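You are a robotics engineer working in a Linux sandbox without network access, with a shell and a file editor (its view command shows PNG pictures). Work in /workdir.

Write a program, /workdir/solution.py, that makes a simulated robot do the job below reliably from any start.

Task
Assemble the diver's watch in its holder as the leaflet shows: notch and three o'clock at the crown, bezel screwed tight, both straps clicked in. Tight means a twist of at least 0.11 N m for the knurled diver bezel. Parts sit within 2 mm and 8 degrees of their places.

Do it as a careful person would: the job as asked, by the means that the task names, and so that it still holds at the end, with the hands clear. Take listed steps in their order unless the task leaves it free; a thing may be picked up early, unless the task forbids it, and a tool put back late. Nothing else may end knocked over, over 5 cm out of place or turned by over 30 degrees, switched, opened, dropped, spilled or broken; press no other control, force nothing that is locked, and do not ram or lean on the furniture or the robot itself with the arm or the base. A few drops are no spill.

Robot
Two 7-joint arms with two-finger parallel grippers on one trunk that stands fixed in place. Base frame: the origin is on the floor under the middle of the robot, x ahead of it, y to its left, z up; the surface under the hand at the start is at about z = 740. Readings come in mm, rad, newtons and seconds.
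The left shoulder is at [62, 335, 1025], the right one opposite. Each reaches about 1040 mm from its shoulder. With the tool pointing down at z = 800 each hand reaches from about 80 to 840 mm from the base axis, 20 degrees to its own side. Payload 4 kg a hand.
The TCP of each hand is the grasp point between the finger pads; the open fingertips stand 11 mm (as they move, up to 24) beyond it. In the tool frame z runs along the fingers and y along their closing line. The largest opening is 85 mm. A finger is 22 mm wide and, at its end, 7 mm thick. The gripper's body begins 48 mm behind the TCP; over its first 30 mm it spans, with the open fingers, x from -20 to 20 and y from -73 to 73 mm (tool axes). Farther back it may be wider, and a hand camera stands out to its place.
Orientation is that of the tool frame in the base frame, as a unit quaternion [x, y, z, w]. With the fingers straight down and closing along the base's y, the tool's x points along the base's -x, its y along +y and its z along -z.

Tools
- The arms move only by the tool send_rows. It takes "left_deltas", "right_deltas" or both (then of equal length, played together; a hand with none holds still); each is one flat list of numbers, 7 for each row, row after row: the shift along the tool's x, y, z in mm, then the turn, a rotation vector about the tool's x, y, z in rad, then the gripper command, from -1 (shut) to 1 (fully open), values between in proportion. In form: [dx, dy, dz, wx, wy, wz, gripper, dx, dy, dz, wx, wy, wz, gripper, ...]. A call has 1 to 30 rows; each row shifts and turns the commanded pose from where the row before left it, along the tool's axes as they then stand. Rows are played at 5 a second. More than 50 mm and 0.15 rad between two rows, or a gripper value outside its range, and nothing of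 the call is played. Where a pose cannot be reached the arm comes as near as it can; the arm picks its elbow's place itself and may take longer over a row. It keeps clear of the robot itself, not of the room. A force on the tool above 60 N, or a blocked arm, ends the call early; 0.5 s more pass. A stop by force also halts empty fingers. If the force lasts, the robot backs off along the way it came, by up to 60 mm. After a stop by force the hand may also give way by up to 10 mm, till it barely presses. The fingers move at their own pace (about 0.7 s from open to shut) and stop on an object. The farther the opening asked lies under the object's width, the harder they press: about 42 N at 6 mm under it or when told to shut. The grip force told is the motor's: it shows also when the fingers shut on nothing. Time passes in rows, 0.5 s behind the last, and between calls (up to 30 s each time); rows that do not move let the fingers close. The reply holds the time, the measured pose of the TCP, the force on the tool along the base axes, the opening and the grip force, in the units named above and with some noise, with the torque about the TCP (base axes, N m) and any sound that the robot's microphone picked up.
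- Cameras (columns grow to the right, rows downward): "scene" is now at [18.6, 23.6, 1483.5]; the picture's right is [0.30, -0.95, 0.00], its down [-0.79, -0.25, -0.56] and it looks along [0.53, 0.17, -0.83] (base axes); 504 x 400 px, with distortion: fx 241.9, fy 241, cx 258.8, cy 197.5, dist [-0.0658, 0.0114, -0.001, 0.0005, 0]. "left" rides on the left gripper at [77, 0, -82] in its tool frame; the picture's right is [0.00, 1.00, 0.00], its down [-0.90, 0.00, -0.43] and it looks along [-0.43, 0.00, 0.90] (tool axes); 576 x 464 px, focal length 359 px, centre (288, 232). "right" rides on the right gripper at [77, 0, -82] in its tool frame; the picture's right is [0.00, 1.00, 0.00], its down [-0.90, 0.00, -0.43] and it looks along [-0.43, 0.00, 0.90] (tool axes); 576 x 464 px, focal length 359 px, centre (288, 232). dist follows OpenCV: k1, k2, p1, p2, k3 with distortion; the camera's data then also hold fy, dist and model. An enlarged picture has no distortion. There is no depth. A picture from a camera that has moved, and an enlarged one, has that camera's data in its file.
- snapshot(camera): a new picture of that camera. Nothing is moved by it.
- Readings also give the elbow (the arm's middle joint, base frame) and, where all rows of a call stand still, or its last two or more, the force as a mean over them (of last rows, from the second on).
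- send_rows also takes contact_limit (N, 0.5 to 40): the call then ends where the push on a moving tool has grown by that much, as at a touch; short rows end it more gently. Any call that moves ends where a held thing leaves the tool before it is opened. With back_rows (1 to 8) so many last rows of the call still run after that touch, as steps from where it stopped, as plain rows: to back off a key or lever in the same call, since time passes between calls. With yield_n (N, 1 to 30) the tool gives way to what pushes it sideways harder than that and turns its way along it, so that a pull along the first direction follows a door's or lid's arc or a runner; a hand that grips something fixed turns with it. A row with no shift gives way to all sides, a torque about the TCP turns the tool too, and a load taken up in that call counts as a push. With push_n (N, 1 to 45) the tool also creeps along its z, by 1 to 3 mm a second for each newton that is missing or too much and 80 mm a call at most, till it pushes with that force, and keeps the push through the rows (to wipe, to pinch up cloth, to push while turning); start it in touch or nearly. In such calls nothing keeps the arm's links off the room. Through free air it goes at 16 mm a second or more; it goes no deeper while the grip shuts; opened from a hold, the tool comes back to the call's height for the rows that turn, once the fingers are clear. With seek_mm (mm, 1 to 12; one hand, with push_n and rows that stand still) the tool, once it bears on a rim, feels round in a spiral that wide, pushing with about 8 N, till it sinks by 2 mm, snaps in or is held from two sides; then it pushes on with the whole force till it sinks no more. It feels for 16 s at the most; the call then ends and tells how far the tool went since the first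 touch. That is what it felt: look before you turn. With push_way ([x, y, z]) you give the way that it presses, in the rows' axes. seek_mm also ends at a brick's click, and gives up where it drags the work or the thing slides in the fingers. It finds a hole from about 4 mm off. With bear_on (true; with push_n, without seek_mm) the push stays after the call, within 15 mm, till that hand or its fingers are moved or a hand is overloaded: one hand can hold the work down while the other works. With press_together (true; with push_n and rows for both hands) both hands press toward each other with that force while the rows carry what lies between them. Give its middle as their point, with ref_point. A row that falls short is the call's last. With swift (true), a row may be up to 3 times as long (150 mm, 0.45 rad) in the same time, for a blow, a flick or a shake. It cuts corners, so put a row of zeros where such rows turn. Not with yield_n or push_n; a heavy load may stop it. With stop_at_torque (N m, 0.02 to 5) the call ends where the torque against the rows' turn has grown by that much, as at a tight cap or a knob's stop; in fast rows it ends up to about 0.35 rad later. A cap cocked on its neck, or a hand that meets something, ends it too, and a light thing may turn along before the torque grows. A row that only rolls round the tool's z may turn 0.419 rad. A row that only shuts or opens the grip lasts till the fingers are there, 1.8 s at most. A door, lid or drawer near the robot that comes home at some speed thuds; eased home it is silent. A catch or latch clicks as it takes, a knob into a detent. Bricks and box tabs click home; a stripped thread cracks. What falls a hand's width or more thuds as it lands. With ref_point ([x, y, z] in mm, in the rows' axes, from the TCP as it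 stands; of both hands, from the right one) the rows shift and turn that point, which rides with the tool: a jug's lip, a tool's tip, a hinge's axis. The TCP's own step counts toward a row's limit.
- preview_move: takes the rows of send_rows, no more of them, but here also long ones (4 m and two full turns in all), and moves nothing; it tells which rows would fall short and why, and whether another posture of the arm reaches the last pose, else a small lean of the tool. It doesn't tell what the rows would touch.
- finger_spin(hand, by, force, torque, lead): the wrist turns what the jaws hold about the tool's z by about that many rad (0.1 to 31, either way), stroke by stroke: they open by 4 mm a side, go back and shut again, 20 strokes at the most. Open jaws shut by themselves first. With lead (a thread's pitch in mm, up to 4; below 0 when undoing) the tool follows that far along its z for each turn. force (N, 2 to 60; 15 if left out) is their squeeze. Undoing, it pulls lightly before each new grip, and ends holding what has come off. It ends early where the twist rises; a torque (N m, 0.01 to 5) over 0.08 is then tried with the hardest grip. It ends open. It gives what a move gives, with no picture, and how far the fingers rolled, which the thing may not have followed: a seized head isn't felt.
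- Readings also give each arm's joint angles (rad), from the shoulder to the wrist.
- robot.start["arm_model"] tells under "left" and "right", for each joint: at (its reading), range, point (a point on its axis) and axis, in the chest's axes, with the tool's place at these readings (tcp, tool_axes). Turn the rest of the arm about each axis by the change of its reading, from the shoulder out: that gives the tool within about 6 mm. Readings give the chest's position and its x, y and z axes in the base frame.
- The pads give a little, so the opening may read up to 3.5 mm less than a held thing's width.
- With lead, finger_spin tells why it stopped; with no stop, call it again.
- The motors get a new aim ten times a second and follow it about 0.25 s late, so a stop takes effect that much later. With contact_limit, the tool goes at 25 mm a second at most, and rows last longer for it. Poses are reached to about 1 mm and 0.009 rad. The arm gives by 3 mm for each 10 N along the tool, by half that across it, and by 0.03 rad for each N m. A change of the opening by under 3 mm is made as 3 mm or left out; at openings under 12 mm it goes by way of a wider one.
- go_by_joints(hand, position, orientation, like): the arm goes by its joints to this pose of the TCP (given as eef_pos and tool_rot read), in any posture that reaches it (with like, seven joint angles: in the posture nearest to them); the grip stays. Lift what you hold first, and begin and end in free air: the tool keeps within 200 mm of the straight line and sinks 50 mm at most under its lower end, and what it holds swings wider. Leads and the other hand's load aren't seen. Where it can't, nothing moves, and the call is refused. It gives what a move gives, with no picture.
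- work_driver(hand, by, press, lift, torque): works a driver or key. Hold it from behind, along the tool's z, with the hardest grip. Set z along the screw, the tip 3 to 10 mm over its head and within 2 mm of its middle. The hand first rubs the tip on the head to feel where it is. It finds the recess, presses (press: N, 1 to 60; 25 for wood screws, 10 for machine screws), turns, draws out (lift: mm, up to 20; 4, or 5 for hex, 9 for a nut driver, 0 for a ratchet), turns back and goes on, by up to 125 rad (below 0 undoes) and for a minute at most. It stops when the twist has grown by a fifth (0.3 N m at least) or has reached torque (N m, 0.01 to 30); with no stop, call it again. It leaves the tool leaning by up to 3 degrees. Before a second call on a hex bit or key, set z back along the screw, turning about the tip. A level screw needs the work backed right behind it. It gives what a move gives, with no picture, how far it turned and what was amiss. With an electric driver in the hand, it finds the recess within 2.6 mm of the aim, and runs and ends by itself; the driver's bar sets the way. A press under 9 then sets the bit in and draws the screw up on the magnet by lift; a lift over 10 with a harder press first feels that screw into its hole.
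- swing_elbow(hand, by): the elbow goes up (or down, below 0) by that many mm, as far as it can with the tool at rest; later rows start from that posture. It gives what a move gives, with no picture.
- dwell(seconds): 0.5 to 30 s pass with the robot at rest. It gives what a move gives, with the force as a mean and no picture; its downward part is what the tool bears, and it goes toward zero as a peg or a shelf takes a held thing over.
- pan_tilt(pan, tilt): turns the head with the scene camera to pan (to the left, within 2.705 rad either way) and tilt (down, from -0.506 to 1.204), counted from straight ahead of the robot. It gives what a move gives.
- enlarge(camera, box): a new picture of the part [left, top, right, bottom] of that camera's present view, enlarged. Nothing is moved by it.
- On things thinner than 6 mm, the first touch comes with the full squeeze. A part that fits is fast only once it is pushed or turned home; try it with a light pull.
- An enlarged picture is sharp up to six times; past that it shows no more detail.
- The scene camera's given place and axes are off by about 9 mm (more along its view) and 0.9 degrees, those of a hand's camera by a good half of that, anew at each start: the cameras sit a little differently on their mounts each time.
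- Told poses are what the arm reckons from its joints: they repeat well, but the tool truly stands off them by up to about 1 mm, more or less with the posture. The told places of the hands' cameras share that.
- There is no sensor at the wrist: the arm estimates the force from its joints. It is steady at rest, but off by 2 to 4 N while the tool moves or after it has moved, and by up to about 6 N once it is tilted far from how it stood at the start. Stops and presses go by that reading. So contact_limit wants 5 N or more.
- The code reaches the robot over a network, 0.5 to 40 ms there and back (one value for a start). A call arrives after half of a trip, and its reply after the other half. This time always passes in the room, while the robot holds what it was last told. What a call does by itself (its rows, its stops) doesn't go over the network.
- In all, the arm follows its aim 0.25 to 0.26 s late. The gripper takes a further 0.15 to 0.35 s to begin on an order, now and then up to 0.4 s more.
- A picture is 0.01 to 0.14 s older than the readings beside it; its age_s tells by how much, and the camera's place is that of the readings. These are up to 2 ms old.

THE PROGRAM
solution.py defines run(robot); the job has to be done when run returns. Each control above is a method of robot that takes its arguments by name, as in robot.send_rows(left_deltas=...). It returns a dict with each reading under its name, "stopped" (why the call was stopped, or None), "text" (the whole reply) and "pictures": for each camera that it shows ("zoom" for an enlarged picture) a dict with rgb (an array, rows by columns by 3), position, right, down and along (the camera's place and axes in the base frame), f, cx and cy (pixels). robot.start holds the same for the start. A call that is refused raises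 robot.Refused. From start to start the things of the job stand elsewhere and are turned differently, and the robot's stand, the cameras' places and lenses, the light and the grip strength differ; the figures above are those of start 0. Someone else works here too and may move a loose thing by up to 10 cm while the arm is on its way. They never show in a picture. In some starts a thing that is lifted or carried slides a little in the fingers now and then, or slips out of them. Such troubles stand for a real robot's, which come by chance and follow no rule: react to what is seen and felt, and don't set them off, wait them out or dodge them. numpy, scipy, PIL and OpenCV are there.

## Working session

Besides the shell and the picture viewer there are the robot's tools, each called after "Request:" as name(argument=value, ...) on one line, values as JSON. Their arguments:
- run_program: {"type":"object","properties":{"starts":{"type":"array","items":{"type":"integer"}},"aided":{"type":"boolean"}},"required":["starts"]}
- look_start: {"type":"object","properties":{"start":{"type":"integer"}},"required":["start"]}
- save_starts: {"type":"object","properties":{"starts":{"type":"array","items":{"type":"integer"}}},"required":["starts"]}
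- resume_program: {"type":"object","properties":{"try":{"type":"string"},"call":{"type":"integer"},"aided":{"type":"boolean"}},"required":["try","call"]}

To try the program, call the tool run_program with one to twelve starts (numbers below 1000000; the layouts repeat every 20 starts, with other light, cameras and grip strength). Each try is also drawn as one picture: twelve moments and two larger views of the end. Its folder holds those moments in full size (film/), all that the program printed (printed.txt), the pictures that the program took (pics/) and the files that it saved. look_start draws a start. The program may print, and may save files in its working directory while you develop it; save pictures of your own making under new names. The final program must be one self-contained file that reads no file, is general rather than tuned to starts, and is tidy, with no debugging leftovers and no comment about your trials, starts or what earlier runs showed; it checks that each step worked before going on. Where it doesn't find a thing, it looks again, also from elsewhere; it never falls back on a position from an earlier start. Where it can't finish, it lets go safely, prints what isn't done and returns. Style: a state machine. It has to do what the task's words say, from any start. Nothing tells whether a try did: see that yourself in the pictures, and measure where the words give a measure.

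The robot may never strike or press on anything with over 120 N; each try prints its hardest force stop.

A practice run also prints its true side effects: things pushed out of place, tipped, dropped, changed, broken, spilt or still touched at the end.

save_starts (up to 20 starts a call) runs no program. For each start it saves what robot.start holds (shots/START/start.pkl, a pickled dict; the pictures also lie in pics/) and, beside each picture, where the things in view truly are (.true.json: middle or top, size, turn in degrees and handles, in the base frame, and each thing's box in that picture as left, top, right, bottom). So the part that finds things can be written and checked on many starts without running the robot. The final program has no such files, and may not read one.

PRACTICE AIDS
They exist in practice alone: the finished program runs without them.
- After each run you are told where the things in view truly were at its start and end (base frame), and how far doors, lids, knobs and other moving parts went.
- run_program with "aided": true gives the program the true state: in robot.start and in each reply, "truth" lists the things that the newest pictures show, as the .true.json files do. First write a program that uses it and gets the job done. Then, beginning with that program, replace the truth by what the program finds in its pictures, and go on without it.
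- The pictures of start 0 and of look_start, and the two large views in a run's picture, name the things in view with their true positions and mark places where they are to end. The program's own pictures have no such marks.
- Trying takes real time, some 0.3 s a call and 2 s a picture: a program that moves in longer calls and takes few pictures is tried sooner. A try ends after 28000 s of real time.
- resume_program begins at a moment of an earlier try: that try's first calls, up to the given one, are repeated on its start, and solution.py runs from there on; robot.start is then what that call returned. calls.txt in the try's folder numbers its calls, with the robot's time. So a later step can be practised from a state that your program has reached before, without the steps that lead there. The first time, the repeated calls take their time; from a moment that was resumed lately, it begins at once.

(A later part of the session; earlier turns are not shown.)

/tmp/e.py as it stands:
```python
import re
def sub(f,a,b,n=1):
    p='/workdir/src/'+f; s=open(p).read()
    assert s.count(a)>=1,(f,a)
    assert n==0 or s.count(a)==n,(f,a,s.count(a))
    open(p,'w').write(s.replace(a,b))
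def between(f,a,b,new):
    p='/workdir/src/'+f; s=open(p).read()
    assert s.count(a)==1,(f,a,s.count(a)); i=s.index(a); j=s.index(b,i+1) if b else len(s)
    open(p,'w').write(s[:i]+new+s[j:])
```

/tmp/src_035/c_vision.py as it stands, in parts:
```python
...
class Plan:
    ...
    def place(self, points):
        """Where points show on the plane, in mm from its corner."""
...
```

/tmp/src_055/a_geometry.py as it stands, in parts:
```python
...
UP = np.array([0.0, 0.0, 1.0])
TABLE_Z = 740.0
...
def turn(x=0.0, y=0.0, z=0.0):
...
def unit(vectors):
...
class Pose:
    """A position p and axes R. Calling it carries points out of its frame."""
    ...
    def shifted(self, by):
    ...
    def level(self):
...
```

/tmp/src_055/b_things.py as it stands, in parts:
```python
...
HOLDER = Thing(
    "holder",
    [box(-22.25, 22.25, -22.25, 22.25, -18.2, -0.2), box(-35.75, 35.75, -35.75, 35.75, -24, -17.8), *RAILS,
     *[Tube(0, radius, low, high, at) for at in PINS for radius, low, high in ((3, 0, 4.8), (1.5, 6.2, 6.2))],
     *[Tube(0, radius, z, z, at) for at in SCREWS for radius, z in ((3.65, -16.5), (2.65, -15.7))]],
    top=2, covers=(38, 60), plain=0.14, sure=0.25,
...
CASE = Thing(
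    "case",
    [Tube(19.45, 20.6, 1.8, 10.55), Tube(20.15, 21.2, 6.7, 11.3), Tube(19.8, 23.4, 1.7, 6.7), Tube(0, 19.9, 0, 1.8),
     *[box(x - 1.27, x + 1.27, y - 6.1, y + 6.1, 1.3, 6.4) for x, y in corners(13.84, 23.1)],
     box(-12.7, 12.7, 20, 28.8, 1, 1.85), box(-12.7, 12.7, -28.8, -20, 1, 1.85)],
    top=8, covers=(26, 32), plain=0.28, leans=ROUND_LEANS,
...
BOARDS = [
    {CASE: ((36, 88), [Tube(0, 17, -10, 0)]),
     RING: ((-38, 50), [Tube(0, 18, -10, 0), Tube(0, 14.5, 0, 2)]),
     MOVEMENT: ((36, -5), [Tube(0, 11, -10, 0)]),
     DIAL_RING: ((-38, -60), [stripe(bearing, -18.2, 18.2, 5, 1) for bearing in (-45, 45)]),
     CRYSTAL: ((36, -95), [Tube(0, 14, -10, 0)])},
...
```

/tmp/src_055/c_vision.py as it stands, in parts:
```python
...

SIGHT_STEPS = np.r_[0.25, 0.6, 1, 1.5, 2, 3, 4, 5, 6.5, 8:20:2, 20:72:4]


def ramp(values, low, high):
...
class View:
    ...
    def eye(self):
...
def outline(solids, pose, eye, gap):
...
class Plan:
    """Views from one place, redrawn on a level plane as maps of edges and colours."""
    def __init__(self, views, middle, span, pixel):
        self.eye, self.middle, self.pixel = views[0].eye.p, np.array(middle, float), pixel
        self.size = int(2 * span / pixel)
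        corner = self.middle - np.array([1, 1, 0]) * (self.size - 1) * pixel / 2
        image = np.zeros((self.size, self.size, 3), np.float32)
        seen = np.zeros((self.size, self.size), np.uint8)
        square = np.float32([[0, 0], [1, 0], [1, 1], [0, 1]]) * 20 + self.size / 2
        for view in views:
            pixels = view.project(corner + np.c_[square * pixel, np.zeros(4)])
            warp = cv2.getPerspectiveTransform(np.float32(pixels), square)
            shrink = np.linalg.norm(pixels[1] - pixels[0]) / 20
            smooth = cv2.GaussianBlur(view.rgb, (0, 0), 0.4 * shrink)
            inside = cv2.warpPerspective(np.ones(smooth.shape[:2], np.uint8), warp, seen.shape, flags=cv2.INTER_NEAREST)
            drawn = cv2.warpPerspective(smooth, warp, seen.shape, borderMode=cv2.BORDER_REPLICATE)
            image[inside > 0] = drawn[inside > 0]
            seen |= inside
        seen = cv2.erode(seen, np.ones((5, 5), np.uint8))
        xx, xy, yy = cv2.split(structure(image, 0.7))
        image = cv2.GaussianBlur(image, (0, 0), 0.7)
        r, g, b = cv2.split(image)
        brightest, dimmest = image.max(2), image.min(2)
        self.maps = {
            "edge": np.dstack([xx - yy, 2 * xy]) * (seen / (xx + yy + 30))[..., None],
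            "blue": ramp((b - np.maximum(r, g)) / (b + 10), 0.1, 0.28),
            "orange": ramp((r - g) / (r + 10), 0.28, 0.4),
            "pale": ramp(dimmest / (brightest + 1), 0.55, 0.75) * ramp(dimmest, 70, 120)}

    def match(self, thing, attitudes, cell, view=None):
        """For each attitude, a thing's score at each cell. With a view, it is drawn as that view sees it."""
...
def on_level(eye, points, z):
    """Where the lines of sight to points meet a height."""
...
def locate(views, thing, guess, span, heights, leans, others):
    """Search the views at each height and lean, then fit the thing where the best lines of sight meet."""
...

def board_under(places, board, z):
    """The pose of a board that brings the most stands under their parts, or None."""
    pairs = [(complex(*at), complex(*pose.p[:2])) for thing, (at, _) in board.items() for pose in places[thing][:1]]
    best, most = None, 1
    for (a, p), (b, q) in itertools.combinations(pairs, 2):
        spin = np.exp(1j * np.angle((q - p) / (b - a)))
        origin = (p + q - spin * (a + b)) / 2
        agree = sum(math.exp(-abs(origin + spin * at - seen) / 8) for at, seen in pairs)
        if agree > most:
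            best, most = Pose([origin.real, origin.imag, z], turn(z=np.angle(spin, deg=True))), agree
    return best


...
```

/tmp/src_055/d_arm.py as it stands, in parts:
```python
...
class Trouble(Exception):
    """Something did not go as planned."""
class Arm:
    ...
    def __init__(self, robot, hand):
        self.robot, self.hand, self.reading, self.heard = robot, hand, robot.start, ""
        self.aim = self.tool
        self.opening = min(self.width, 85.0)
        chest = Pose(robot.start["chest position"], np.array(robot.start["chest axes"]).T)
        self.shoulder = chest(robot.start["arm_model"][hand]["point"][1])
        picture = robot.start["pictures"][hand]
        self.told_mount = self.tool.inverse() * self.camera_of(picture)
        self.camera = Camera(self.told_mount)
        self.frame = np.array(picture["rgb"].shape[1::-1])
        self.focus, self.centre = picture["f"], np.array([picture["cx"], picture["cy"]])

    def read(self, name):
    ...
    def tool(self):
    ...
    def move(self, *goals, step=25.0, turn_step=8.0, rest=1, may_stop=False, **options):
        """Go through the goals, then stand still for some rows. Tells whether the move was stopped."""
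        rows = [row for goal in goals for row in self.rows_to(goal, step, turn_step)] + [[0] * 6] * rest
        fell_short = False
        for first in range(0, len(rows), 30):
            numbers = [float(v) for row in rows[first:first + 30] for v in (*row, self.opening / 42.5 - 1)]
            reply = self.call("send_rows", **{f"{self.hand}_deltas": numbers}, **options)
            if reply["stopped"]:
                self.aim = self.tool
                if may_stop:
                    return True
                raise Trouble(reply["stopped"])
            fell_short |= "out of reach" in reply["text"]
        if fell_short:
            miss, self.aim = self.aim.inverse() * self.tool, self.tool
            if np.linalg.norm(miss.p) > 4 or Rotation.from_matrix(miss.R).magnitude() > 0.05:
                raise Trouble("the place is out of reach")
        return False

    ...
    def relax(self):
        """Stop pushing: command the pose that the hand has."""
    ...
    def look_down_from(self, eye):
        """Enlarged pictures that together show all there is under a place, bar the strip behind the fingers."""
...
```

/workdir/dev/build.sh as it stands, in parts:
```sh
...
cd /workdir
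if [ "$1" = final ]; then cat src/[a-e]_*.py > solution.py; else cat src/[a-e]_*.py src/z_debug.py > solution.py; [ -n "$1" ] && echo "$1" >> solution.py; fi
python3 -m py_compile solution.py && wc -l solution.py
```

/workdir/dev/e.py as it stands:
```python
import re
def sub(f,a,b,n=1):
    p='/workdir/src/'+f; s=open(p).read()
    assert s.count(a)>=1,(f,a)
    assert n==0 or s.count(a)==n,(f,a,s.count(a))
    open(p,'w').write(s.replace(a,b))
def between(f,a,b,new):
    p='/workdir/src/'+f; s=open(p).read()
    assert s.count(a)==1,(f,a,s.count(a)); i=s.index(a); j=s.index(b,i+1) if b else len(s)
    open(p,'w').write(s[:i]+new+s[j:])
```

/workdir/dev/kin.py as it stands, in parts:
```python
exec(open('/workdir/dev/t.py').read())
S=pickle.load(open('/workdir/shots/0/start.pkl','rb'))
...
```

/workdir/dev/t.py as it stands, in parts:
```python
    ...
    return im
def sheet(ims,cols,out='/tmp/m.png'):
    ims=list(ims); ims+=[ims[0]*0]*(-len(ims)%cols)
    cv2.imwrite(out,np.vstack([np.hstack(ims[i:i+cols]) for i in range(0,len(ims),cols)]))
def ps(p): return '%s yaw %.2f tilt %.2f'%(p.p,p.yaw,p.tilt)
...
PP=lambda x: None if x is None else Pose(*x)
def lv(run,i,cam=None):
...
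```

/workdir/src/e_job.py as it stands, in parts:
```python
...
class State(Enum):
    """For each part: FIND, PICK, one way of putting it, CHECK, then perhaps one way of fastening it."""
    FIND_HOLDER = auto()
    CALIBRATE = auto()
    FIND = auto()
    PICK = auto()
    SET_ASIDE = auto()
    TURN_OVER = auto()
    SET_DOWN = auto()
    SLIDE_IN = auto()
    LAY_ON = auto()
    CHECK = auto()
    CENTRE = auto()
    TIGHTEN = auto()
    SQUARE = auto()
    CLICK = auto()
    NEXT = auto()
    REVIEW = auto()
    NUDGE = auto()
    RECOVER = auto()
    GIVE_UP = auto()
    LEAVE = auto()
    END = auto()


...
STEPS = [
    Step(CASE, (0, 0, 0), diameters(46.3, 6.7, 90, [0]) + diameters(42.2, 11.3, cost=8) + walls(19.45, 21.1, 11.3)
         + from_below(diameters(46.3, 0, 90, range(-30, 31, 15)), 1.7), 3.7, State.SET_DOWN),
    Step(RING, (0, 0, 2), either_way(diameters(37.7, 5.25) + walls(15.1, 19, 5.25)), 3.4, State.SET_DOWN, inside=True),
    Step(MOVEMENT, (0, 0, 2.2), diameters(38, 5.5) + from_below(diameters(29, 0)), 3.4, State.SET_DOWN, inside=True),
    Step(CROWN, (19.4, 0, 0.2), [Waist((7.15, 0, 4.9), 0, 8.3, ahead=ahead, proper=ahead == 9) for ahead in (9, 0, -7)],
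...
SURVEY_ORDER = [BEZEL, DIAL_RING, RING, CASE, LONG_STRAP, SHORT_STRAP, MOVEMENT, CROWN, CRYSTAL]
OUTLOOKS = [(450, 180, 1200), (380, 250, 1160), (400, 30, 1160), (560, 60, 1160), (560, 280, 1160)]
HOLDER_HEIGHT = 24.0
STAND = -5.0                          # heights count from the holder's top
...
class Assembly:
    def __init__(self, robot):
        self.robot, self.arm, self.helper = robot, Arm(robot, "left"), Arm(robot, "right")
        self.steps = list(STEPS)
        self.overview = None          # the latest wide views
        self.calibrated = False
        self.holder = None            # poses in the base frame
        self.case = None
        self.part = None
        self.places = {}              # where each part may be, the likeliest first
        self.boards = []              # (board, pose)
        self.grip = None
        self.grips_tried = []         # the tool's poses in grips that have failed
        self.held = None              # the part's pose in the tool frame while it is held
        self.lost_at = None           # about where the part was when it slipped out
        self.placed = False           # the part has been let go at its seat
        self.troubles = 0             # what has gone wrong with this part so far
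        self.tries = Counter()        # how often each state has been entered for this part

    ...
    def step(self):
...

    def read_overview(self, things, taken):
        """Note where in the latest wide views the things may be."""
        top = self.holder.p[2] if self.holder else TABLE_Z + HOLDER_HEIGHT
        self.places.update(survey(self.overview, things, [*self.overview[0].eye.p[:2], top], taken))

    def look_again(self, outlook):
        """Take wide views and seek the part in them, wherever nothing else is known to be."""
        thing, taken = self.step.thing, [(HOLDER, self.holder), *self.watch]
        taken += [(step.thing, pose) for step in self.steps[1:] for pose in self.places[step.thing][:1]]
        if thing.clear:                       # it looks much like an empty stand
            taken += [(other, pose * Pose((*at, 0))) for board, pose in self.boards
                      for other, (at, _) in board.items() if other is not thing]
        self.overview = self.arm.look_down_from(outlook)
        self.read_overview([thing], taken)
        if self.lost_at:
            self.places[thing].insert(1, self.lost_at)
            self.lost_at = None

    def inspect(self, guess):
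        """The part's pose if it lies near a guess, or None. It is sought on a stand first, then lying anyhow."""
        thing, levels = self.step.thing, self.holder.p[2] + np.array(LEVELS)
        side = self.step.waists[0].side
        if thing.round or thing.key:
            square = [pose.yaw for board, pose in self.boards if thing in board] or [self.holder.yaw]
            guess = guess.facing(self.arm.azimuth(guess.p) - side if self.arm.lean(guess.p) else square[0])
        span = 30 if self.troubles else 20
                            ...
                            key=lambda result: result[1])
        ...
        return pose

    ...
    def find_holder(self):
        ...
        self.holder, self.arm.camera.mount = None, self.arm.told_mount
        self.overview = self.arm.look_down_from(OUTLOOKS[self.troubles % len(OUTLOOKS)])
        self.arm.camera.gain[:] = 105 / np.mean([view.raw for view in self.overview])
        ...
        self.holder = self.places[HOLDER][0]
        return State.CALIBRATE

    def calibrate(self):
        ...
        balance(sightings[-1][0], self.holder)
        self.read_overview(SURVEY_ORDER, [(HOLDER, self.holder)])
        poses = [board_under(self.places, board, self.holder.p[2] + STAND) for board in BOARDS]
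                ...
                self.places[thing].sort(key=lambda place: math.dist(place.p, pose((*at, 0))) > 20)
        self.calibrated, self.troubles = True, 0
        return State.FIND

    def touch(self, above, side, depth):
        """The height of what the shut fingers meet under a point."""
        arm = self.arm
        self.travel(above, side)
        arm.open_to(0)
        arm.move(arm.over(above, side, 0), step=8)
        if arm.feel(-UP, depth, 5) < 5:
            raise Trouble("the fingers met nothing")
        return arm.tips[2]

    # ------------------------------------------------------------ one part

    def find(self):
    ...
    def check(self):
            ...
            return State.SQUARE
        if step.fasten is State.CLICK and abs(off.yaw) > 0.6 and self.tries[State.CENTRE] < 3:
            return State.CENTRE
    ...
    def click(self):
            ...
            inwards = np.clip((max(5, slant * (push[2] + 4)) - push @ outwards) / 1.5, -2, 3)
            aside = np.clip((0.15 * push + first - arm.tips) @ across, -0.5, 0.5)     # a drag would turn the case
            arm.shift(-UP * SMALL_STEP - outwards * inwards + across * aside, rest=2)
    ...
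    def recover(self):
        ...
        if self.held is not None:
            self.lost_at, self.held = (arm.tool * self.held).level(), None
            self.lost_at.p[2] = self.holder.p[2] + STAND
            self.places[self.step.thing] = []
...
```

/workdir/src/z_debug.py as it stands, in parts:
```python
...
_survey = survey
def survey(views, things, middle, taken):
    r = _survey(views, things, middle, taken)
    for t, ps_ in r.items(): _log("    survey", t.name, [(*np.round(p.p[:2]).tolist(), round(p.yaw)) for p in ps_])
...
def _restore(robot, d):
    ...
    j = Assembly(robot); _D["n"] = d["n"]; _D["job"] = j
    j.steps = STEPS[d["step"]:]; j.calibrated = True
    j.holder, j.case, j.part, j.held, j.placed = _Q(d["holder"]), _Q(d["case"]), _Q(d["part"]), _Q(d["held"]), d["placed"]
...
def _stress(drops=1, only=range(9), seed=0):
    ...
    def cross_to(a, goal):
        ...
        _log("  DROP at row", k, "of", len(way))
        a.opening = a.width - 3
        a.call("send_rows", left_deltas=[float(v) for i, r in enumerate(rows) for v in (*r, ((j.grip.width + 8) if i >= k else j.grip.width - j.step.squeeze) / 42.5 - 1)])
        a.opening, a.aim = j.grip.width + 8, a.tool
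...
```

```bash
cd /workdir; python3 - <<'E'
exec(open('dev/e.py').read())
sub('e_job.py','abs(off.yaw) > 0.6 and self.tries[State.CENTRE] < 3','abs(off.yaw) > 0.6 + 0.12 * self.tries[State.CENTRE]')
sub('e_job.py','np.clip((0.15 * push + first - arm.tips) @ across, -0.5, 0.5)     #','np.clip((0.25 * push + 2.5 * (first - arm.tips)) @ across, -1, 1)     #')
sub('c_vision.py','''        image = cv2.GaussianBlur(image, (0, 0), 0.7)
        r, g, b = cv2.split(image)
''','''        image = cv2.GaussianBlur(image, (0, 0), 0.7)
        self.image, self.seen = image, seen > 0
        r, g, b = cv2.split(image)
''')
sub('c_vision.py','''def board_under(''','''def changes(before, after, thing, middle, expected):
    """Places where wide views from one outlook differ by about a thing's size, bar the expected (thing, pose)."""
    old, new = (Plan(views, middle, 370, 0.8) for views in (before, after))
    ratio = np.log((new.image + 15) / (old.image + 15))
    changed = ramp(np.abs(ratio - np.median(ratio[new.seen], axis=0)).max(2), 0.1, 0.25) * (old.seen & new.seen)
    changed = cv2.morphologyEx(np.float32(changed), cv2.MORPH_OPEN, np.ones((2, 2)))
    cells, mask = new.cells(changed), np.ones(changed.shape, np.uint8)
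    for other, pose in expected:
        spots = on_level(new.eye, outline(other.solids, pose, new.eye, 2)[0], middle[2]) - cells[0, 0]
        cv2.fillConvexPoly(mask, cv2.convexHull(np.int32(spots[:, :2] / new.pixel + 0.5)), 0)
    scores = cv2.GaussianBlur(changed * cv2.erode(mask, np.ones((5, 5))), (0, 0), 0.7 * thing.reach / new.pixel)
    places = []
    while len(places) < 3 and scores.max() > 0.02:
        best = cells[np.unravel_index(scores.argmax(), scores.shape)]
        places.append((Pose(best - UP * thing.top), scores.max()))
        scores[np.linalg.norm(cells - best, axis=2) < thing.reach + 20] = 0
    return places, changed * (0.4+0.6*mask)


def board_under(''')
E
grep -l "left the tool\|DROP\|slipped" runs/0[3-6]*/log.txt | while read f; do echo -n "$(dirname $f | cut -d/ -f2):$(grep -c 'left the tool.)\|DROP\|slipped' $f) "; done
```

```text
035_start10:0 035_start2:0 035_start3:0 035_start4:0 035_start5:1 035_start8:0 036_start8:0 038_start0:3 038_start12:1 041_start16:0 041_start17:0 041_start19:0 046_start58:0 046_start73:0 046_start76:0 054_start0:0 055_start103:0 055_start104:0 055_start108:0 060_start117:0 060_start119:0 
```

```bash
cd /workdir; cat > /tmp/c.py <<'E'
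exec(open('/workdir/dev/t.py').read())
run='060_start119'
after=[lv(run,26)]; cam=after[0].camera
after=[lv(run,i,cam) for i in range(26,32)]; before=[lv(run,i,cam) for i in range(1,7)]
h=PP(after[0].d['holder']); part=PP(after[0].d['part'])
t=time.time(); pl,ch=changes(before,after,CASE,[*after[0].eye.p[:2],h.p[2]],[(CASE,part)]); print(time.time()-t)
print([(p.p,round(float(s),3)) for p,s in pl])
P=Plan(after,[*after[0].eye.p[:2],h.p[2]],370,0.8)
im=np.hstack([np.uint8(np.clip(P.image[...,::-1],0,255)),np.uint8(np.dstack([ch]*3)*255)])
cv2.imwrite('/tmp/m.png',cv2.resize(im,None,fx=.6,fy=.6,interpolation=cv2.INTER_AREA))
vs=[lv(run,i,cam) for i in (32,33)]
levels=h.p[2]+np.array((-5,-15,-24,2,11))
t=time.time(); p,met=locate(vs,CASE,Pose([500,235,760]),30,levels,[(0,0)]+CASE.leans,[]); print(ps(p),met,time.time()-t)
E
python3 /tmp/c.py
```

```text
0.8950204849243164
[(array([503.52, 235.72, 756.61]), 0.471), (array([600.32, 426.92, 756.61]), 0.338), (array([651.52, 436.52, 756.61]), 0.337)]
[500.72 233.72 760.66] yaw 93.60 tilt 37.86 0.4015516812689042 18.4609591960907
```

View /tmp/m.png

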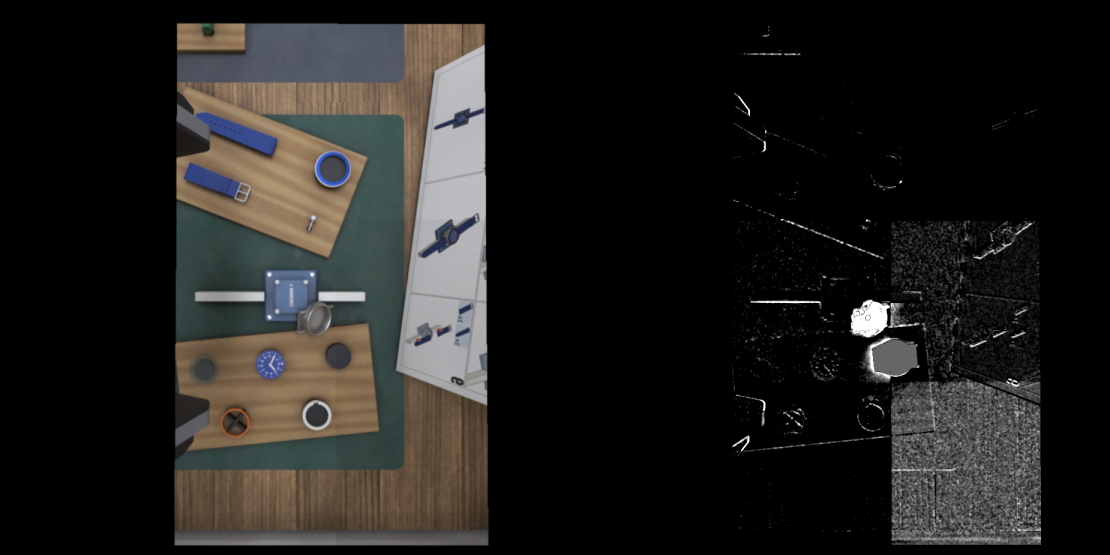

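```bash
cd /workdir; python3 - <<'E'
exec(open('dev/e.py').read())
between('c_vision.py','    ratio = np.log((new.image + 15)','    cells, mask =','''    was, now, seen = np.log(old.image + 15), np.log(new.image + 15), old.seen & new.seen
    ratio = np.uint8(np.clip(128 + 200 * (now - was) * seen[..., None], 0, 255))
    now -= (cv2.medianBlur(ratio, 101) - 128.0) / 200            # each picture has its own exposure
    near = np.ones((3, 3))
    changed = ramp(np.maximum(now - cv2.dilate(was, near), cv2.erode(was, near) - now).max(2), 0.06, 0.2) * seen
''')
E
python3 /tmp/c.py
```

```text
0.9544363021850586
[(array([501.12, 236.52, 756.61]), 0.473), (array([713.92, 546.12, 756.61]), 0.141), (array([513.92, 286.92, 756.61]), 0.124)]
[500.72 233.72 760.66] yaw 93.60 tilt 37.86 0.4015516812689042 18.274195671081543
```

View /tmp/m.png

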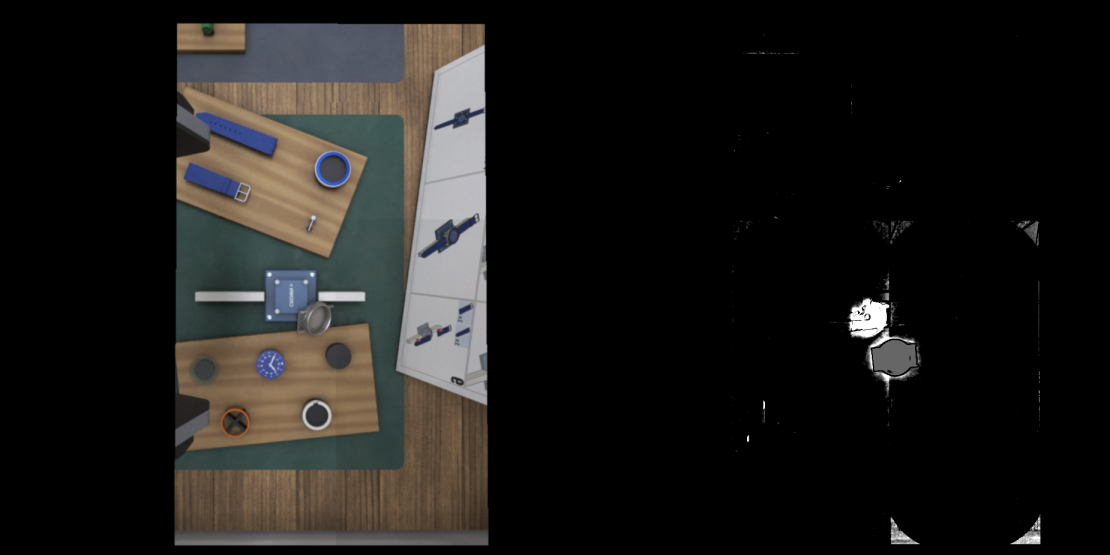

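```bash
cd /workdir; python3 - <<'E'
exec(open('dev/e.py').read())
between('c_vision.py','def survey(','def board_under(','''def changes(before, after, middle, expected):
    """A map of where wide views from one outlook differ, bar where that is expected: at each (thing, pose)."""
    for old, new in zip(before, after):       # each picture has its own exposure
        new.raw = new.raw * np.float32(np.median((old.raw + 1.0) / (new.raw + 1.0), axis=(0, 1)))
    old, new = (Plan(views, middle, SURVEY_SPAN, 0.8) for views in (before, after))
    was, now, near = np.log(old.image + 15), np.log(new.image + 15), np.ones((3, 3))
    changed = ramp(np.maximum(now - cv2.dilate(was, near), cv2.erode(was, near) - now).max(2), 0.06, 0.2)
    corner, counts = new.cells(changed)[0, 0], np.uint8(old.seen & new.seen)
    for thing, pose in expected:
        spots = on_level(new.eye, outline(thing.solids, pose, new.eye, 2)[0], middle[2]) - corner
        cv2.fillConvexPoly(counts, cv2.convexHull(np.int32(spots[:, :2] / new.pixel + 0.5)), 0)
    return changed * cv2.erode(counts, np.ones((11, 11)))


def survey(views, things, middle, taken, changed=None):
    """Likely places of each thing in wide views, best first. taken lists (thing, pose) that are known."""
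    plan, taken, places = Plan(views, middle, SURVEY_SPAN, 0.45), list(taken), {}
    for thing in things:
        count = 1 if thing.round else 48 if thing.reach < 20 else 90
        scores, yaws, all_yaws = np.float32(-1), 0, np.arange(count) * 360 / count
        for yaw, score in zip(all_yaws, plan.match(thing, [turn(z=yaw) for yaw in all_yaws], max(0.8, thing.reach / 28))):
            scores, yaws = np.maximum(scores, score), np.where(score > scores, yaw, yaws)
        cells = plan.cells(scores)
        for other, pose in taken:
            local = np.abs(pose.level().local(cells))
            (x, y), rounded = other.covers, other.round
            scores[np.hypot(local[..., 0], local[..., 1]) < x if rounded else (local[..., 0] < x) & (local[..., 1] < y)] = 0
        if changed is not None:               # a thing that has fallen may not look like itself
            fresh = cv2.resize(changed, scores.shape, interpolation=cv2.INTER_AREA)
            fresh = cv2.GaussianBlur(fresh, (0, 0), 0.35 * thing.reach * len(scores) / SURVEY_SPAN)
            scores += 1.5 * thing.plain * fresh / max(fresh.max(), 0.04)
        places[thing] = []
        while len(places[thing]) < 3 and scores.max() > 0.5 * thing.plain:
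            best = np.unravel_index(scores.argmax(), scores.shape)
            pose = Pose(cells[best] - UP * thing.top, turn(z=yaws[best]))
            if not places[thing] and scores.max() > thing.plain:
                taken.append((thing, pose))
            places[thing].append(pose)
            scores[np.linalg.norm(cells - cells[best], axis=2) < 1.4 * thing.reach] = 0
    return places


''')
sub('c_vision.py','SIGHT_STEPS = np.r_[0.25, 0.6, 1, 1.5, 2, 3, 4, 5, 6.5, 8:20:2, 20:72:4]\n','SIGHT_STEPS = np.r_[0.25, 0.6, 1, 1.5, 2, 3, 4, 5, 6.5, 8:20:2, 20:72:4]\nSURVEY_SPAN = 370\n')
between('e_job.py','    def read_overview(','    def inspect(','''    def look_again(self, outlook):
        """Take wide views and seek the part in them, wherever nothing else is known to be."""
        thing, taken = self.step.thing, [(HOLDER, self.holder), *self.watch]
        taken += [(step.thing, pose) for step in self.steps[1:] for pose in self.places[step.thing][:1]]
        if thing.clear:                       # it looks much like an empty stand
            taken += [(other, pose * Pose((*at, 0))) for board, pose in self.boards
                      for other, (at, _) in board.items() if other is not thing]
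        views, middle, changed = self.arm.look_down_from(outlook), [*outlook[:2], self.holder.p[2]], None
        if outlook == self.outlook:
            gone = [(step.thing, pose) for step in STEPS if step not in self.steps[1:] for pose in self.homes[step.thing]]
            changed = changes(self.overview, views, middle, gone + self.watch)
        self.places.update(survey(views, [thing], middle, taken, changed))
        if self.lost_at:
            self.places[thing].insert(1, self.lost_at)
            self.lost_at = None

''')
sub('e_job.py','''        self.overview = None          # the latest wide views
''','''        self.outlook = None           # from where the first wide views were taken
        self.overview = None          # those views
        self.homes = {}               # where they show each part
''')
between('e_job.py','        self.overview = self.arm.look_down_from(OUTLOOKS[','        return State.CALIBRATE','''        self.outlook = OUTLOOKS[self.troubles % len(OUTLOOKS)]
        self.overview = self.arm.look_down_from(self.outlook)
        self.arm.camera.gain[:] = 105 / np.mean([view.raw for view in self.overview])
        places = survey(self.overview, [HOLDER], [*self.outlook[:2], TABLE_Z + HOLDER_HEIGHT], [])[HOLDER]
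        if not places:
            raise Trouble("the holder is not in sight")
        self.holder = places[0]
''')
between('e_job.py','        self.read_overview(SURVEY_ORDER','    def touch(','''        self.calibrated, self.troubles = True, 0
        return State.SURVEY

    def survey(self):
        """Note where the first wide views show the parts, and from that where their boards lie."""
        self.places = survey(self.overview, SURVEY_ORDER, [*self.outlook[:2], self.holder.p[2]], [(HOLDER, self.holder)])
        poses = [board_under(self.places, board, self.holder.p[2] + STAND) for board in BOARDS]
        self.boards = [(board, pose) for board, pose in zip(BOARDS, poses) if pose]
        for board, pose in self.boards:
            for thing, (at, _) in board.items():
                self.places[thing].sort(key=lambda place: math.dist(place.p, pose((*at, 0))) > 20)
        self.homes = {thing: places[:1] for thing, places in self.places.items()}
        return State.FIND

''')
sub('e_job.py','    CALIBRATE = auto()\n','    CALIBRATE = auto()\n    SURVEY = auto()\n')
sub('e_job.py','''            self.lost_at, self.held = (arm.tool * self.held).level(), None
''','''            late = unit(behind) * min(35, np.linalg.norm(behind))       # a loss is noticed a moment later
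            self.lost_at, self.held = (arm.tool * self.held).level().shifted(late), None
''')
sub('e_job.py','''        arm = self.arm
        arm.relax()
        if not self.calibrated:''','''        arm = self.arm
        behind = arm.set_out - arm.tool.p
        arm.relax()
        if not self.calibrated:''')
sub('d_arm.py','''        self.aim = self.tool
        self.opening = min''','''        self.aim = self.tool
        self.set_out = self.aim.p             # where the last move began
        self.opening = min''')
sub('d_arm.py','''        rows = [row for goal in goals''','''        self.set_out = self.aim.p
        rows = [row for goal in goals''')
sub('z_debug.py','''def survey(views, things, middle, taken):
    r = _survey(views, things, middle, taken)''','''def survey(views, things, middle, taken, changed=None):
    r = _survey(views, things, middle, taken, changed)
    if changed is not None: cv2.imwrite("changed%03d.png" % views[0].id, np.uint8(changed * 255))''')
sub('z_debug.py','''j.steps = STEPS[d["step"]:]; j.calibrated = True''','''j.steps = STEPS[d["step"]:]; j.calibrated = True; j.arm.set_out = j.arm.aim.p''')
sub('z_debug.py','''        a.opening = a.width - 3
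''','''        a.opening, a.set_out = a.width - 3, way[0].p
''')
E
grep -n "import.*Counter" src/*; dev/build.sh "_stress(drops=1, only=range(9))"
```

```text
src/a_geometry.py:8:from collections import Counter
1888 solution.py
```

Request:
run_program(starts=[120,121,122,123,124,125], aided=true)

```text
start 120: the program ran to its end; ended at 658 s after 385 calls; force stops 0; side effects: none; picture: runs/061_start120/film.png
truly, at the start (base frame, mm): steel diver case middle [609.0, 238.0, 765.0], turned -101.0 degrees; notched casing ring middle [586.0, 318.0, 761.0], turned -101.0 degrees; blue dial movement middle [518.0, 255.0, 763.0], turned -101.0 degrees; stemmed diver crown middle [607.0, 64.0, 763.0], turned -99.0 degrees; orange dial ring middle [478.0, 338.0, 760.0], turned -101.0 degrees; thick diver crystal middle [430.0, 272.0, 761.0], turned -101.0 degrees; knurled diver bezel middle [595.0, -12.0, 763.0], turned -99.0 degrees; short diver strap middle [470.0, 81.0, 762.0], turned -99.0 degrees; long diver strap middle [456.0, 10.0, 761.0], turned -99.0 degrees; case parts board middle [530.0, 290.0, 750.0], turned -101.0 degrees; strap parts board middle [507.0, 38.0, 752.0], turned -99.0 degrees; clock battery middle [407.0, -227.0, 761.0], turned -90.0 degrees; rubber shaft washer middle [407.0, -305.0, 760.0], turned -90.0 degrees; washer board middle [407.0, -315.0, 750.0], turned -90.0 degrees
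truly, at the end (base frame, mm): steel diver case middle [520.0, 156.0, 770.0], turned -91.0 degrees; notched casing ring middle [519.0, 156.0, 768.0], turned -91.0 degrees; blue dial movement middle [520.0, 156.0, 770.0], turned -88.0 degrees; orange dial ring middle [478.0, 338.0, 760.0], turned -101.0 degrees; thick diver crystal middle [430.0, 272.0, 761.0], turned -101.0 degrees; knurled diver bezel middle [595.0, -12.0, 763.0], turned -99.0 degrees; short diver strap middle [470.0, 81.0, 762.0], turned -99.0 degrees; long diver strap middle [456.0, 10.0, 761.0], turned -99.0 degrees; case parts board middle [530.0, 290.0, 750.0], turned -101.0 degrees; knurled shaft nut middle [407.0, -415.0, 762.0], turned -90.0 degrees; brass shaft washer middle [407.0, -360.0, 760.0], turned -90.0 degrees; rubber shaft washer middle [407.0, -305.0, 760.0], turned -90.0 degrees; washer board middle [407.0, -315.0, 750.0], turned -90.0 degrees; clock battery middle [407.0, -227.0, 761.0], turned -90.0 degrees; blue dial pan middle [570.0, -330.0, 760.0], turned -90.0 degrees; strap parts board middle [507.0, 38.0, 752.0], turned -99.0 degrees
SET_DOWN, case: dropped on purpose
PICK, case: something is in the way of the hand
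FIND, casing ring: stopped in row 10 (left hand): the arm was blocked (upper arm on something outside); the commanded pose is now the measured one
SET_DOWN, casing ring: dropped on purpose
SET_DOWN, movement: dropped on purpose
SLIDE_IN, crown: dropped on purpose
FIND, crown: the place is out of reach
FIND, crown: the place is out of reach
FIND, crown: the place is out of reach
FIND, crown: the place is out of reach
FIND, crown: the place is out of reach
FIND, crown: the place is out of reach
FIND, crown: the place is out of reach
FIND, crown: stopped in row 7 (left hand): the arm was blocked (upper arm on something outside); the commanded pose is now the measured one
Not done: crown, dial ring, crystal, bezel, short strap, long strap
LEAVE, crown: stopped in row 3 (left hand): the arm was blocked; the commanded pose is now the measured one

start 121: the program ran to its end; ended at 694 s after 430 calls; force stops 0; side effects: none; picture: runs/061_start121/film.png
truly, at the start (base frame, mm): steel diver case middle [662.0, 267.0, 765.0], turned -86.0 degrees; notched casing ring middle [619.0, 338.0, 761.0], turned -86.0 degrees; blue dial movement middle [569.0, 261.0, 763.0], turned -86.0 degrees; stemmed diver crown middle [619.0, 17.0, 763.0], turned -86.0 degrees; orange dial ring middle [509.0, 331.0, 760.0], turned -86.0 degrees; thick diver crystal middle [480.0, 254.0, 761.0], turned -86.0 degrees; knurled diver bezel middle [624.0, -61.0, 763.0], turned -86.0 degrees; short diver strap middle [482.0, 2.0, 762.0], turned -86.0 degrees; long diver strap middle [484.0, -70.0, 761.0], turned -86.0 degrees; strap parts board middle [527.0, -31.0, 752.0], turned -86.0 degrees; clock battery middle [457.0, -227.0, 761.0], turned -90.0 degrees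; rubber shaft washer middle [457.0, -305.0, 760.0], turned -90.0 degrees; case parts board middle [572.0, 297.0, 750.0], turned -86.0 degrees; washer board middle [457.0, -315.0, 750.0], turned -90.0 degrees; brass shaft washer middle [457.0, -360.0, 760.0], turned -90.0 degrees; blue dial pan middle [620.0, -330.0, 760.0], turned -90.0 degrees
truly, at the end (base frame, mm): steel diver case middle [570.0, 156.0, 770.0], turned -90.0 degrees; notched casing ring middle [570.0, 156.0, 768.0], turned -91.0 degrees; blue dial movement middle [570.0, 156.0, 770.0], turned -90.0 degrees; orange dial ring middle [526.0, 270.0, 750.0], turned -87.0 degrees; thick diver crystal middle [480.0, 254.0, 761.0], turned -86.0 degrees; knurled diver bezel middle [624.0, -61.0, 763.0], turned -86.0 degrees; short diver strap middle [482.0, 2.0, 762.0], turned -86.0 degrees; long diver strap middle [484.0, -70.0, 761.0], turned -86.0 degrees; case parts board middle [572.0, 297.0, 750.0], turned -86.0 degrees; knurled shaft nut middle [457.0, -415.0, 762.0], turned -90.0 degrees; brass shaft washer middle [457.0, -360.0, 760.0], turned -90.0 degrees; rubber shaft washer middle [457.0, -305.0, 760.0], turned -90.0 degrees; washer board middle [457.0, -315.0, 750.0], turned -90.0 degrees; clock battery middle [457.0, -227.0, 761.0], turned -90.0 degrees; blue dial pan middle [620.0, -330.0, 760.0], turned -90.0 degrees; dial rest middle [620.0, -330.0, 746.0], turned -90.0 degrees
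SET_DOWN, case: dropped on purpose
SET_DOWN, casing ring: dropped on purpose
SET_DOWN, movement: dropped on purpose
SLIDE_IN, crown: dropped on purpose
SET_DOWN, dial ring: dropped on purpose
PICK, dial ring: there is no room for the fingers
PICK, dial ring: there is no room for the fingers
PICK, dial ring: there is no room for the fingers
PICK, dial ring: there is no room for the fingers
PICK, dial ring: there is no room for the fingers
PICK, dial ring: there is no room for the fingers
PICK, dial ring: there is no room for the fingers
PICK, dial ring: there is no room for the fingers
Not done: dial ring, crystal, bezel, short strap, long strap

start 122: the program ran to its end; ended at 412 s after 239 calls; force stops 0; side effects: none; picture: runs/061_start122/film.png
truly, at the start (base frame, mm): steel diver case middle [537.0, 247.0, 765.0], turned -93.0 degrees; notched casing ring middle [503.0, 322.0, 761.0], turned -93.0 degrees; blue dial movement middle [444.0, 251.0, 763.0], turned -93.0 degrees; stemmed diver crown middle [571.0, 78.0, 763.0], turned -74.0 degrees; orange dial ring middle [393.0, 327.0, 760.0], turned -93.0 degrees; thick diver crystal middle [354.0, 255.0, 761.0], turned -93.0 degrees; knurled diver bezel middle [592.0, 4.0, 763.0], turned -74.0 degrees; short diver strap middle [440.0, 35.0, 762.0], turned -74.0 degrees; long diver strap middle [457.0, -35.0, 761.0], turned -74.0 degrees; strap parts board middle [491.0, 12.0, 752.0], turned -74.0 degrees; case parts board middle [451.0, 287.0, 750.0], turned -93.0 degrees; clock battery middle [407.0, -227.0, 761.0], turned -90.0 degrees; rubber shaft washer middle [407.0, -305.0, 760.0], turned -90.0 degrees; washer board middle [407.0, -315.0, 750.0], turned -90.0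 degrees; blue dial pan middle [570.0, -330.0, 760.0], turned -90.0 degrees; dial rest middle [570.0, -330.0, 746.0], turned -90.0 degrees
truly, at the end (base frame, mm): steel diver case middle [520.0, 155.0, 770.0], turned -90.0 degrees; notched casing ring middle [520.0, 155.0, 768.0], turned -89.0 degrees; blue dial movement middle [468.0, 188.0, 744.0], turned -114.0 degrees; stemmed diver crown middle [571.0, 78.0, 763.0], turned -74.0 degrees; orange dial ring middle [393.0, 327.0, 760.0], turned -93.0 degrees; thick diver crystal middle [354.0, 255.0, 761.0], turned -93.0 degrees; knurled diver bezel middle [592.0, 4.0, 763.0], turned -74.0 degrees; short diver strap middle [440.0, 35.0, 762.0], turned -74.0 degrees; long diver strap middle [457.0, -35.0, 761.0], turned -74.0 degrees; case parts board middle [451.0, 287.0, 750.0], turned -93.0 degrees; strap parts board middle [491.0, 12.0, 752.0], turned -74.0 degrees; knurled shaft nut middle [407.0, -415.0, 762.0], turned -90.0 degrees; brass shaft washer middle [407.0, -360.0, 760.0], turned -90.0 degrees; rubber shaft washer middle [407.0, -305.0, 760.0], turned -90.0 degrees; washer board middle [407.0, -315.0, 750.0], turned -90.0 degrees; blue dial pan middle [570.0, -330.0, 760.0], turned -90.0 degrees
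SET_DOWN, case: dropped on purpose
SET_DOWN, casing ring: dropped on purpose
SET_DOWN, movement: dropped on purpose
PICK, movement: there is no room for the fingers
PICK, movement: there is no room for the fingers
PICK, movement: there is no room for the fingers
PICK, movement: there is no room for the fingers
PICK, movement: there is no room for the fingers
PICK, movement: there is no room for the fingers
PICK, movement: there is no room for the fingers
PICK, movement: there is no room for the fingers
Not done: movement, crown, dial ring, crystal, bezel, short strap, long strap

start 123: the program ran to its end; ended at 942 s after 528 calls; force stops 0; side effects: none; picture: runs/061_start123/film.png
truly, at the start (base frame, mm): steel diver case middle [619.0, 285.0, 765.0], turned -96.0 degrees; notched casing ring middle [588.0, 362.0, 761.0], turned -96.0 degrees; blue dial movement middle [526.0, 294.0, 763.0], turned -96.0 degrees; stemmed diver crown middle [608.0, 32.0, 763.0], turned -101.0 degrees; orange dial ring middle [479.0, 373.0, 760.0], turned -96.0 degrees; thick diver crystal middle [437.0, 303.0, 761.0], turned -96.0 degrees; knurled diver bezel middle [592.0, -44.0, 763.0], turned -101.0 degrees; short diver strap middle [472.0, 54.0, 762.0], turned -101.0 degrees; long diver strap middle [455.0, -16.0, 761.0], turned -101.0 degrees; case parts board middle [535.0, 330.0, 750.0], turned -96.0 degrees; strap parts board middle [506.0, 10.0, 752.0], turned -101.0 degrees; clock battery middle [407.0, -227.0, 761.0], turned -90.0 degrees; rubber shaft washer middle [407.0, -305.0, 760.0], turned -90.0 degrees; washer board middle [407.0, -315.0, 750.0], turned -90.0 degrees; blue dial pan middle [570.0, -330.0, 760.0], turned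 -90.0 degrees; brass shaft washer middle [407.0, -360.0, 760.0], turned -90.0 degrees
truly, at the end (base frame, mm): steel diver case middle [520.0, 154.0, 770.0], turned -89.0 degrees; notched casing ring middle [520.0, 154.0, 768.0], turned -87.0 degrees; blue dial movement middle [520.0, 154.0, 770.0], turned -89.0 degrees; stemmed diver crown middle [544.0, 50.0, 760.0], turned 111.0 degrees; orange dial ring middle [479.0, 373.0, 760.0], turned -96.0 degrees; thick diver crystal middle [437.0, 303.0, 761.0], turned -96.0 degrees; knurled diver bezel middle [592.0, -44.0, 763.0], turned -101.0 degrees; short diver strap middle [472.0, 54.0, 762.0], turned -101.0 degrees; long diver strap middle [455.0, -16.0, 761.0], turned -101.0 degrees; leaflet middle [904.0, 259.0, 873.0], turned -90.0 degrees; case parts board middle [535.0, 330.0, 750.0], turned -96.0 degrees; knurled shaft nut middle [407.0, -415.0, 762.0], turned -90.0 degrees; brass shaft washer middle [407.0, -360.0, 760.0], turned -90.0 degrees; rubber shaft washer middle [407.0, -305.0, 760.0], turned -90.0 degrees; washer board middle [407.0, -315.0, 750.0], turned -90.0 degrees; blue dial pan middle [570.0, -330.0, 760.0], turned -90.0 degrees
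SET_DOWN, case: dropped on purpose
SET_DOWN, case: stopped in row 6 (left hand): the held thing left the tool; the commanded pose is now the measured one
SET_DOWN, casing ring: dropped on purpose
SET_DOWN, movement: dropped on purpose
SLIDE_IN, crown: dropped on purpose
SET_ASIDE, crown: stopped in row 4 (left hand): the held thing left the tool; the commanded pose is now the measured one
FIND, crown: the place is out of reach
FIND, crown: the place is out of reach
FIND, crown: the place is out of reach
FIND, crown: the place is out of reach
FIND, crown: the place is out of reach
FIND, crown: the place is out of reach
FIND, crown: the place is out of reach
Not done: crown, dial ring, crystal, bezel, short strap, long strap
LEAVE, crown: the place is out of reach

start 124: the program ran to its end; ended at 671 s after 426 calls; force stops 0; side effects: none; picture: runs/061_start124/film.png
truly, at the start (base frame, mm): steel diver case middle [665.0, 353.0, 765.0], turned -78.0 degrees; notched casing ring middle [612.0, 417.0, 761.0], turned -78.0 degrees; blue dial movement middle [574.0, 333.0, 763.0], turned -78.0 degrees; stemmed diver crown middle [627.0, 78.0, 763.0], turned -71.0 degrees; orange dial ring middle [504.0, 393.0, 760.0], turned -78.0 degrees; thick diver crystal middle [486.0, 314.0, 761.0], turned -78.0 degrees; knurled diver bezel middle [652.0, 5.0, 763.0], turned -71.0 degrees; short diver strap middle [498.0, 27.0, 762.0], turned -71.0 degrees; long diver strap middle [520.0, -41.0, 761.0], turned -71.0 degrees; knurled shaft nut middle [457.0, -365.0, 762.0], turned -90.0 degrees; wooden clock case middle [629.0, -465.0, 751.0], turned -90.0 degrees; brass shaft washer middle [457.0, -310.0, 760.0], turned -90.0 degrees; case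 parts board middle [571.0, 369.0, 750.0], turned -78.0 degrees; rubber shaft washer middle [457.0, -255.0, 760.0], turned -90.0 degrees; blue dial pan middle [620.0, -280.0, 760.0], turned -90.0 degrees; washer board middle [457.0, -265.0, 750.0], turned -90.0 degrees
truly, at the end (base frame, mm): steel diver case middle [570.0, 206.0, 770.0], turned -90.0 degrees; notched casing ring middle [570.0, 206.0, 768.0], turned -89.0 degrees; blue dial movement middle [570.0, 206.0, 770.0], turned -89.0 degrees; stemmed diver crown middle [570.0, 186.0, 768.0], turned -90.0 degrees; orange dial ring middle [533.0, 328.0, 750.0], turned -83.0 degrees; thick diver crystal middle [486.0, 314.0, 761.0], turned -78.0 degrees; knurled diver bezel middle [652.0, 5.0, 763.0], turned -71.0 degrees; short diver strap middle [499.0, 27.0, 762.0], turned -71.0 degrees; long diver strap middle [520.0, -41.0, 761.0], turned -71.0 degrees; case parts board middle [571.0, 369.0, 750.0], turned -78.0 degrees; knurled shaft nut middle [457.0, -365.0, 762.0], turned -90.0 degrees; brass shaft washer middle [457.0, -310.0, 760.0], turned -90.0 degrees; rubber shaft washer middle [457.0, -255.0, 760.0], turned -90.0 degrees; washer board middle [457.0, -265.0, 750.0], turned -90.0 degrees; blue dial pan middle [620.0, -280.0, 760.0], turned -90.0 degrees; wooden clock case middle [629.0, -465.0, 751.0], turned -90.0 degrees
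SET_DOWN, case: dropped on purpose
SET_DOWN, casing ring: dropped on purpose
SET_DOWN, movement: dropped on purpose
SLIDE_IN, crown: dropped on purpose
SET_DOWN, dial ring: dropped on purpose
PICK, dial ring: there is no room for the fingers
PICK, dial ring: there is no room for the fingers
PICK, dial ring: there is no room for the fingers
PICK, dial ring: there is no room for the fingers
PICK, dial ring: there is no room for the fingers
PICK, dial ring: there is no room for the fingers
PICK, dial ring: there is no room for the fingers
PICK, dial ring: there is no room for the fingers
Not done: dial ring, crystal, bezel, short strap, long strap

start 125: the program ran to its end; ended at 1887 s after 1206 calls; force stops 0; side effects: none; picture: runs/061_start125/film.png
truly, at the start (base frame, mm): steel diver case middle [626.0, 300.0, 765.0], turned -85.0 degrees; notched casing ring middle [582.0, 370.0, 761.0], turned -85.0 degrees; blue dial movement middle [534.0, 291.0, 763.0], turned -85.0 degrees; stemmed diver crown middle [594.0, 49.0, 763.0], turned -90.0 degrees; orange dial ring middle [472.0, 360.0, 760.0], turned -85.0 degrees; thick diver crystal middle [444.0, 283.0, 761.0], turned -85.0 degrees; knurled diver bezel middle [595.0, -28.0, 763.0], turned -90.0 degrees; short diver strap middle [457.0, 44.0, 762.0], turned -90.0 degrees; long diver strap middle [455.0, -28.0, 761.0], turned -90.0 degrees; clock battery middle [407.0, -177.0, 761.0], turned -90.0 degrees; strap parts board middle [499.0, 8.0, 752.0], turned -90.0 degrees; case parts board middle [535.0, 327.0, 750.0], turned -85.0 degrees; rubber shaft washer middle [407.0, -255.0, 760.0], turned -90.0 degrees; washer board middle [407.0, -265.0, 750.0], turned -90.0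 degrees; blue dial pan middle [570.0, -280.0, 760.0], turned -90.0 degrees; brass shaft washer middle [407.0, -310.0, 760.0], turned -90.0 degrees
truly, at the end (base frame, mm): steel diver case middle [520.0, 206.0, 770.0], turned -90.0 degrees; notched casing ring middle [521.0, 206.0, 768.0], turned -90.0 degrees; blue dial movement middle [520.0, 206.0, 770.0], turned -94.0 degrees; stemmed diver crown middle [520.0, 186.0, 768.0], turned -91.0 degrees; orange dial ring middle [520.0, 206.0, 773.0], turned -114.0 degrees; thick diver crystal middle [538.0, 257.0, 755.0], turned 22.0 degrees; knurled diver bezel middle [520.0, 206.0, 775.0], turned -89.0 degrees; short diver strap middle [589.0, 207.0, 769.0], turned -89.0 degrees; long diver strap middle [439.0, 205.0, 768.0], turned -89.0 degrees; case parts board middle [537.0, 327.0, 750.0], turned -85.0 degrees; strap parts board middle [499.0, 7.0, 752.0], turned -90.0 degrees; knurled shaft nut middle [407.0, -365.0, 762.0], turned -90.0 degrees; brass shaft washer middle [407.0, -310.0, 760.0], turned -90.0 degrees; rubber shaft washer middle [407.0, -255.0, 760.0], turned -90.0 degrees; blue dial pan middle [570.0, -280.0, 760.0], turned -90.0 degrees; washer board middle [407.0, -265.0, 750.0], turned -90.0 degrees
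SET_DOWN, case: stopped in row 5 (left hand): the held thing left the tool; the commanded pose is now the measured one
SET_DOWN, case: dropped on purpose
SET_ASIDE, case: stopped in row 5 (left hand): the held thing left the tool; the commanded pose is now the measured one
PICK, case: stopped in row 9 (left hand): the force on the tool changed by as much as was asked; the commanded pose now lies on the row's line, as far along as the tool got
SET_DOWN, casing ring: dropped on purpose
SET_DOWN, movement: dropped on purpose
SLIDE_IN, crown: dropped on purpose
SET_DOWN, dial ring: dropped on purpose
SET_DOWN, dial ring: stopped in row 3 (left hand): the held thing left the tool; the commanded pose is now the measured one
SET_DOWN, dial ring: stopped in row 6 (left hand): the held thing left the tool; the commanded pose is now the measured one
SET_DOWN, dial ring: stopped in row 7 (left hand): the held thing left the tool; the commanded pose is now the measured one
SET_DOWN, crystal: dropped on purpose
LAY_ON, bezel: dropped on purpose
LAY_ON, bezel: something is in the way of the hand
LAY_ON, bezel: it catches on the case
LAY_ON, bezel: it catches on the case
LAY_ON, bezel: it catches on the case
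LAY_ON, bezel: it catches on the case
LAY_ON, short strap: dropped on purpose
LAY_ON, long strap: dropped on purpose
The watch is assembled.
```

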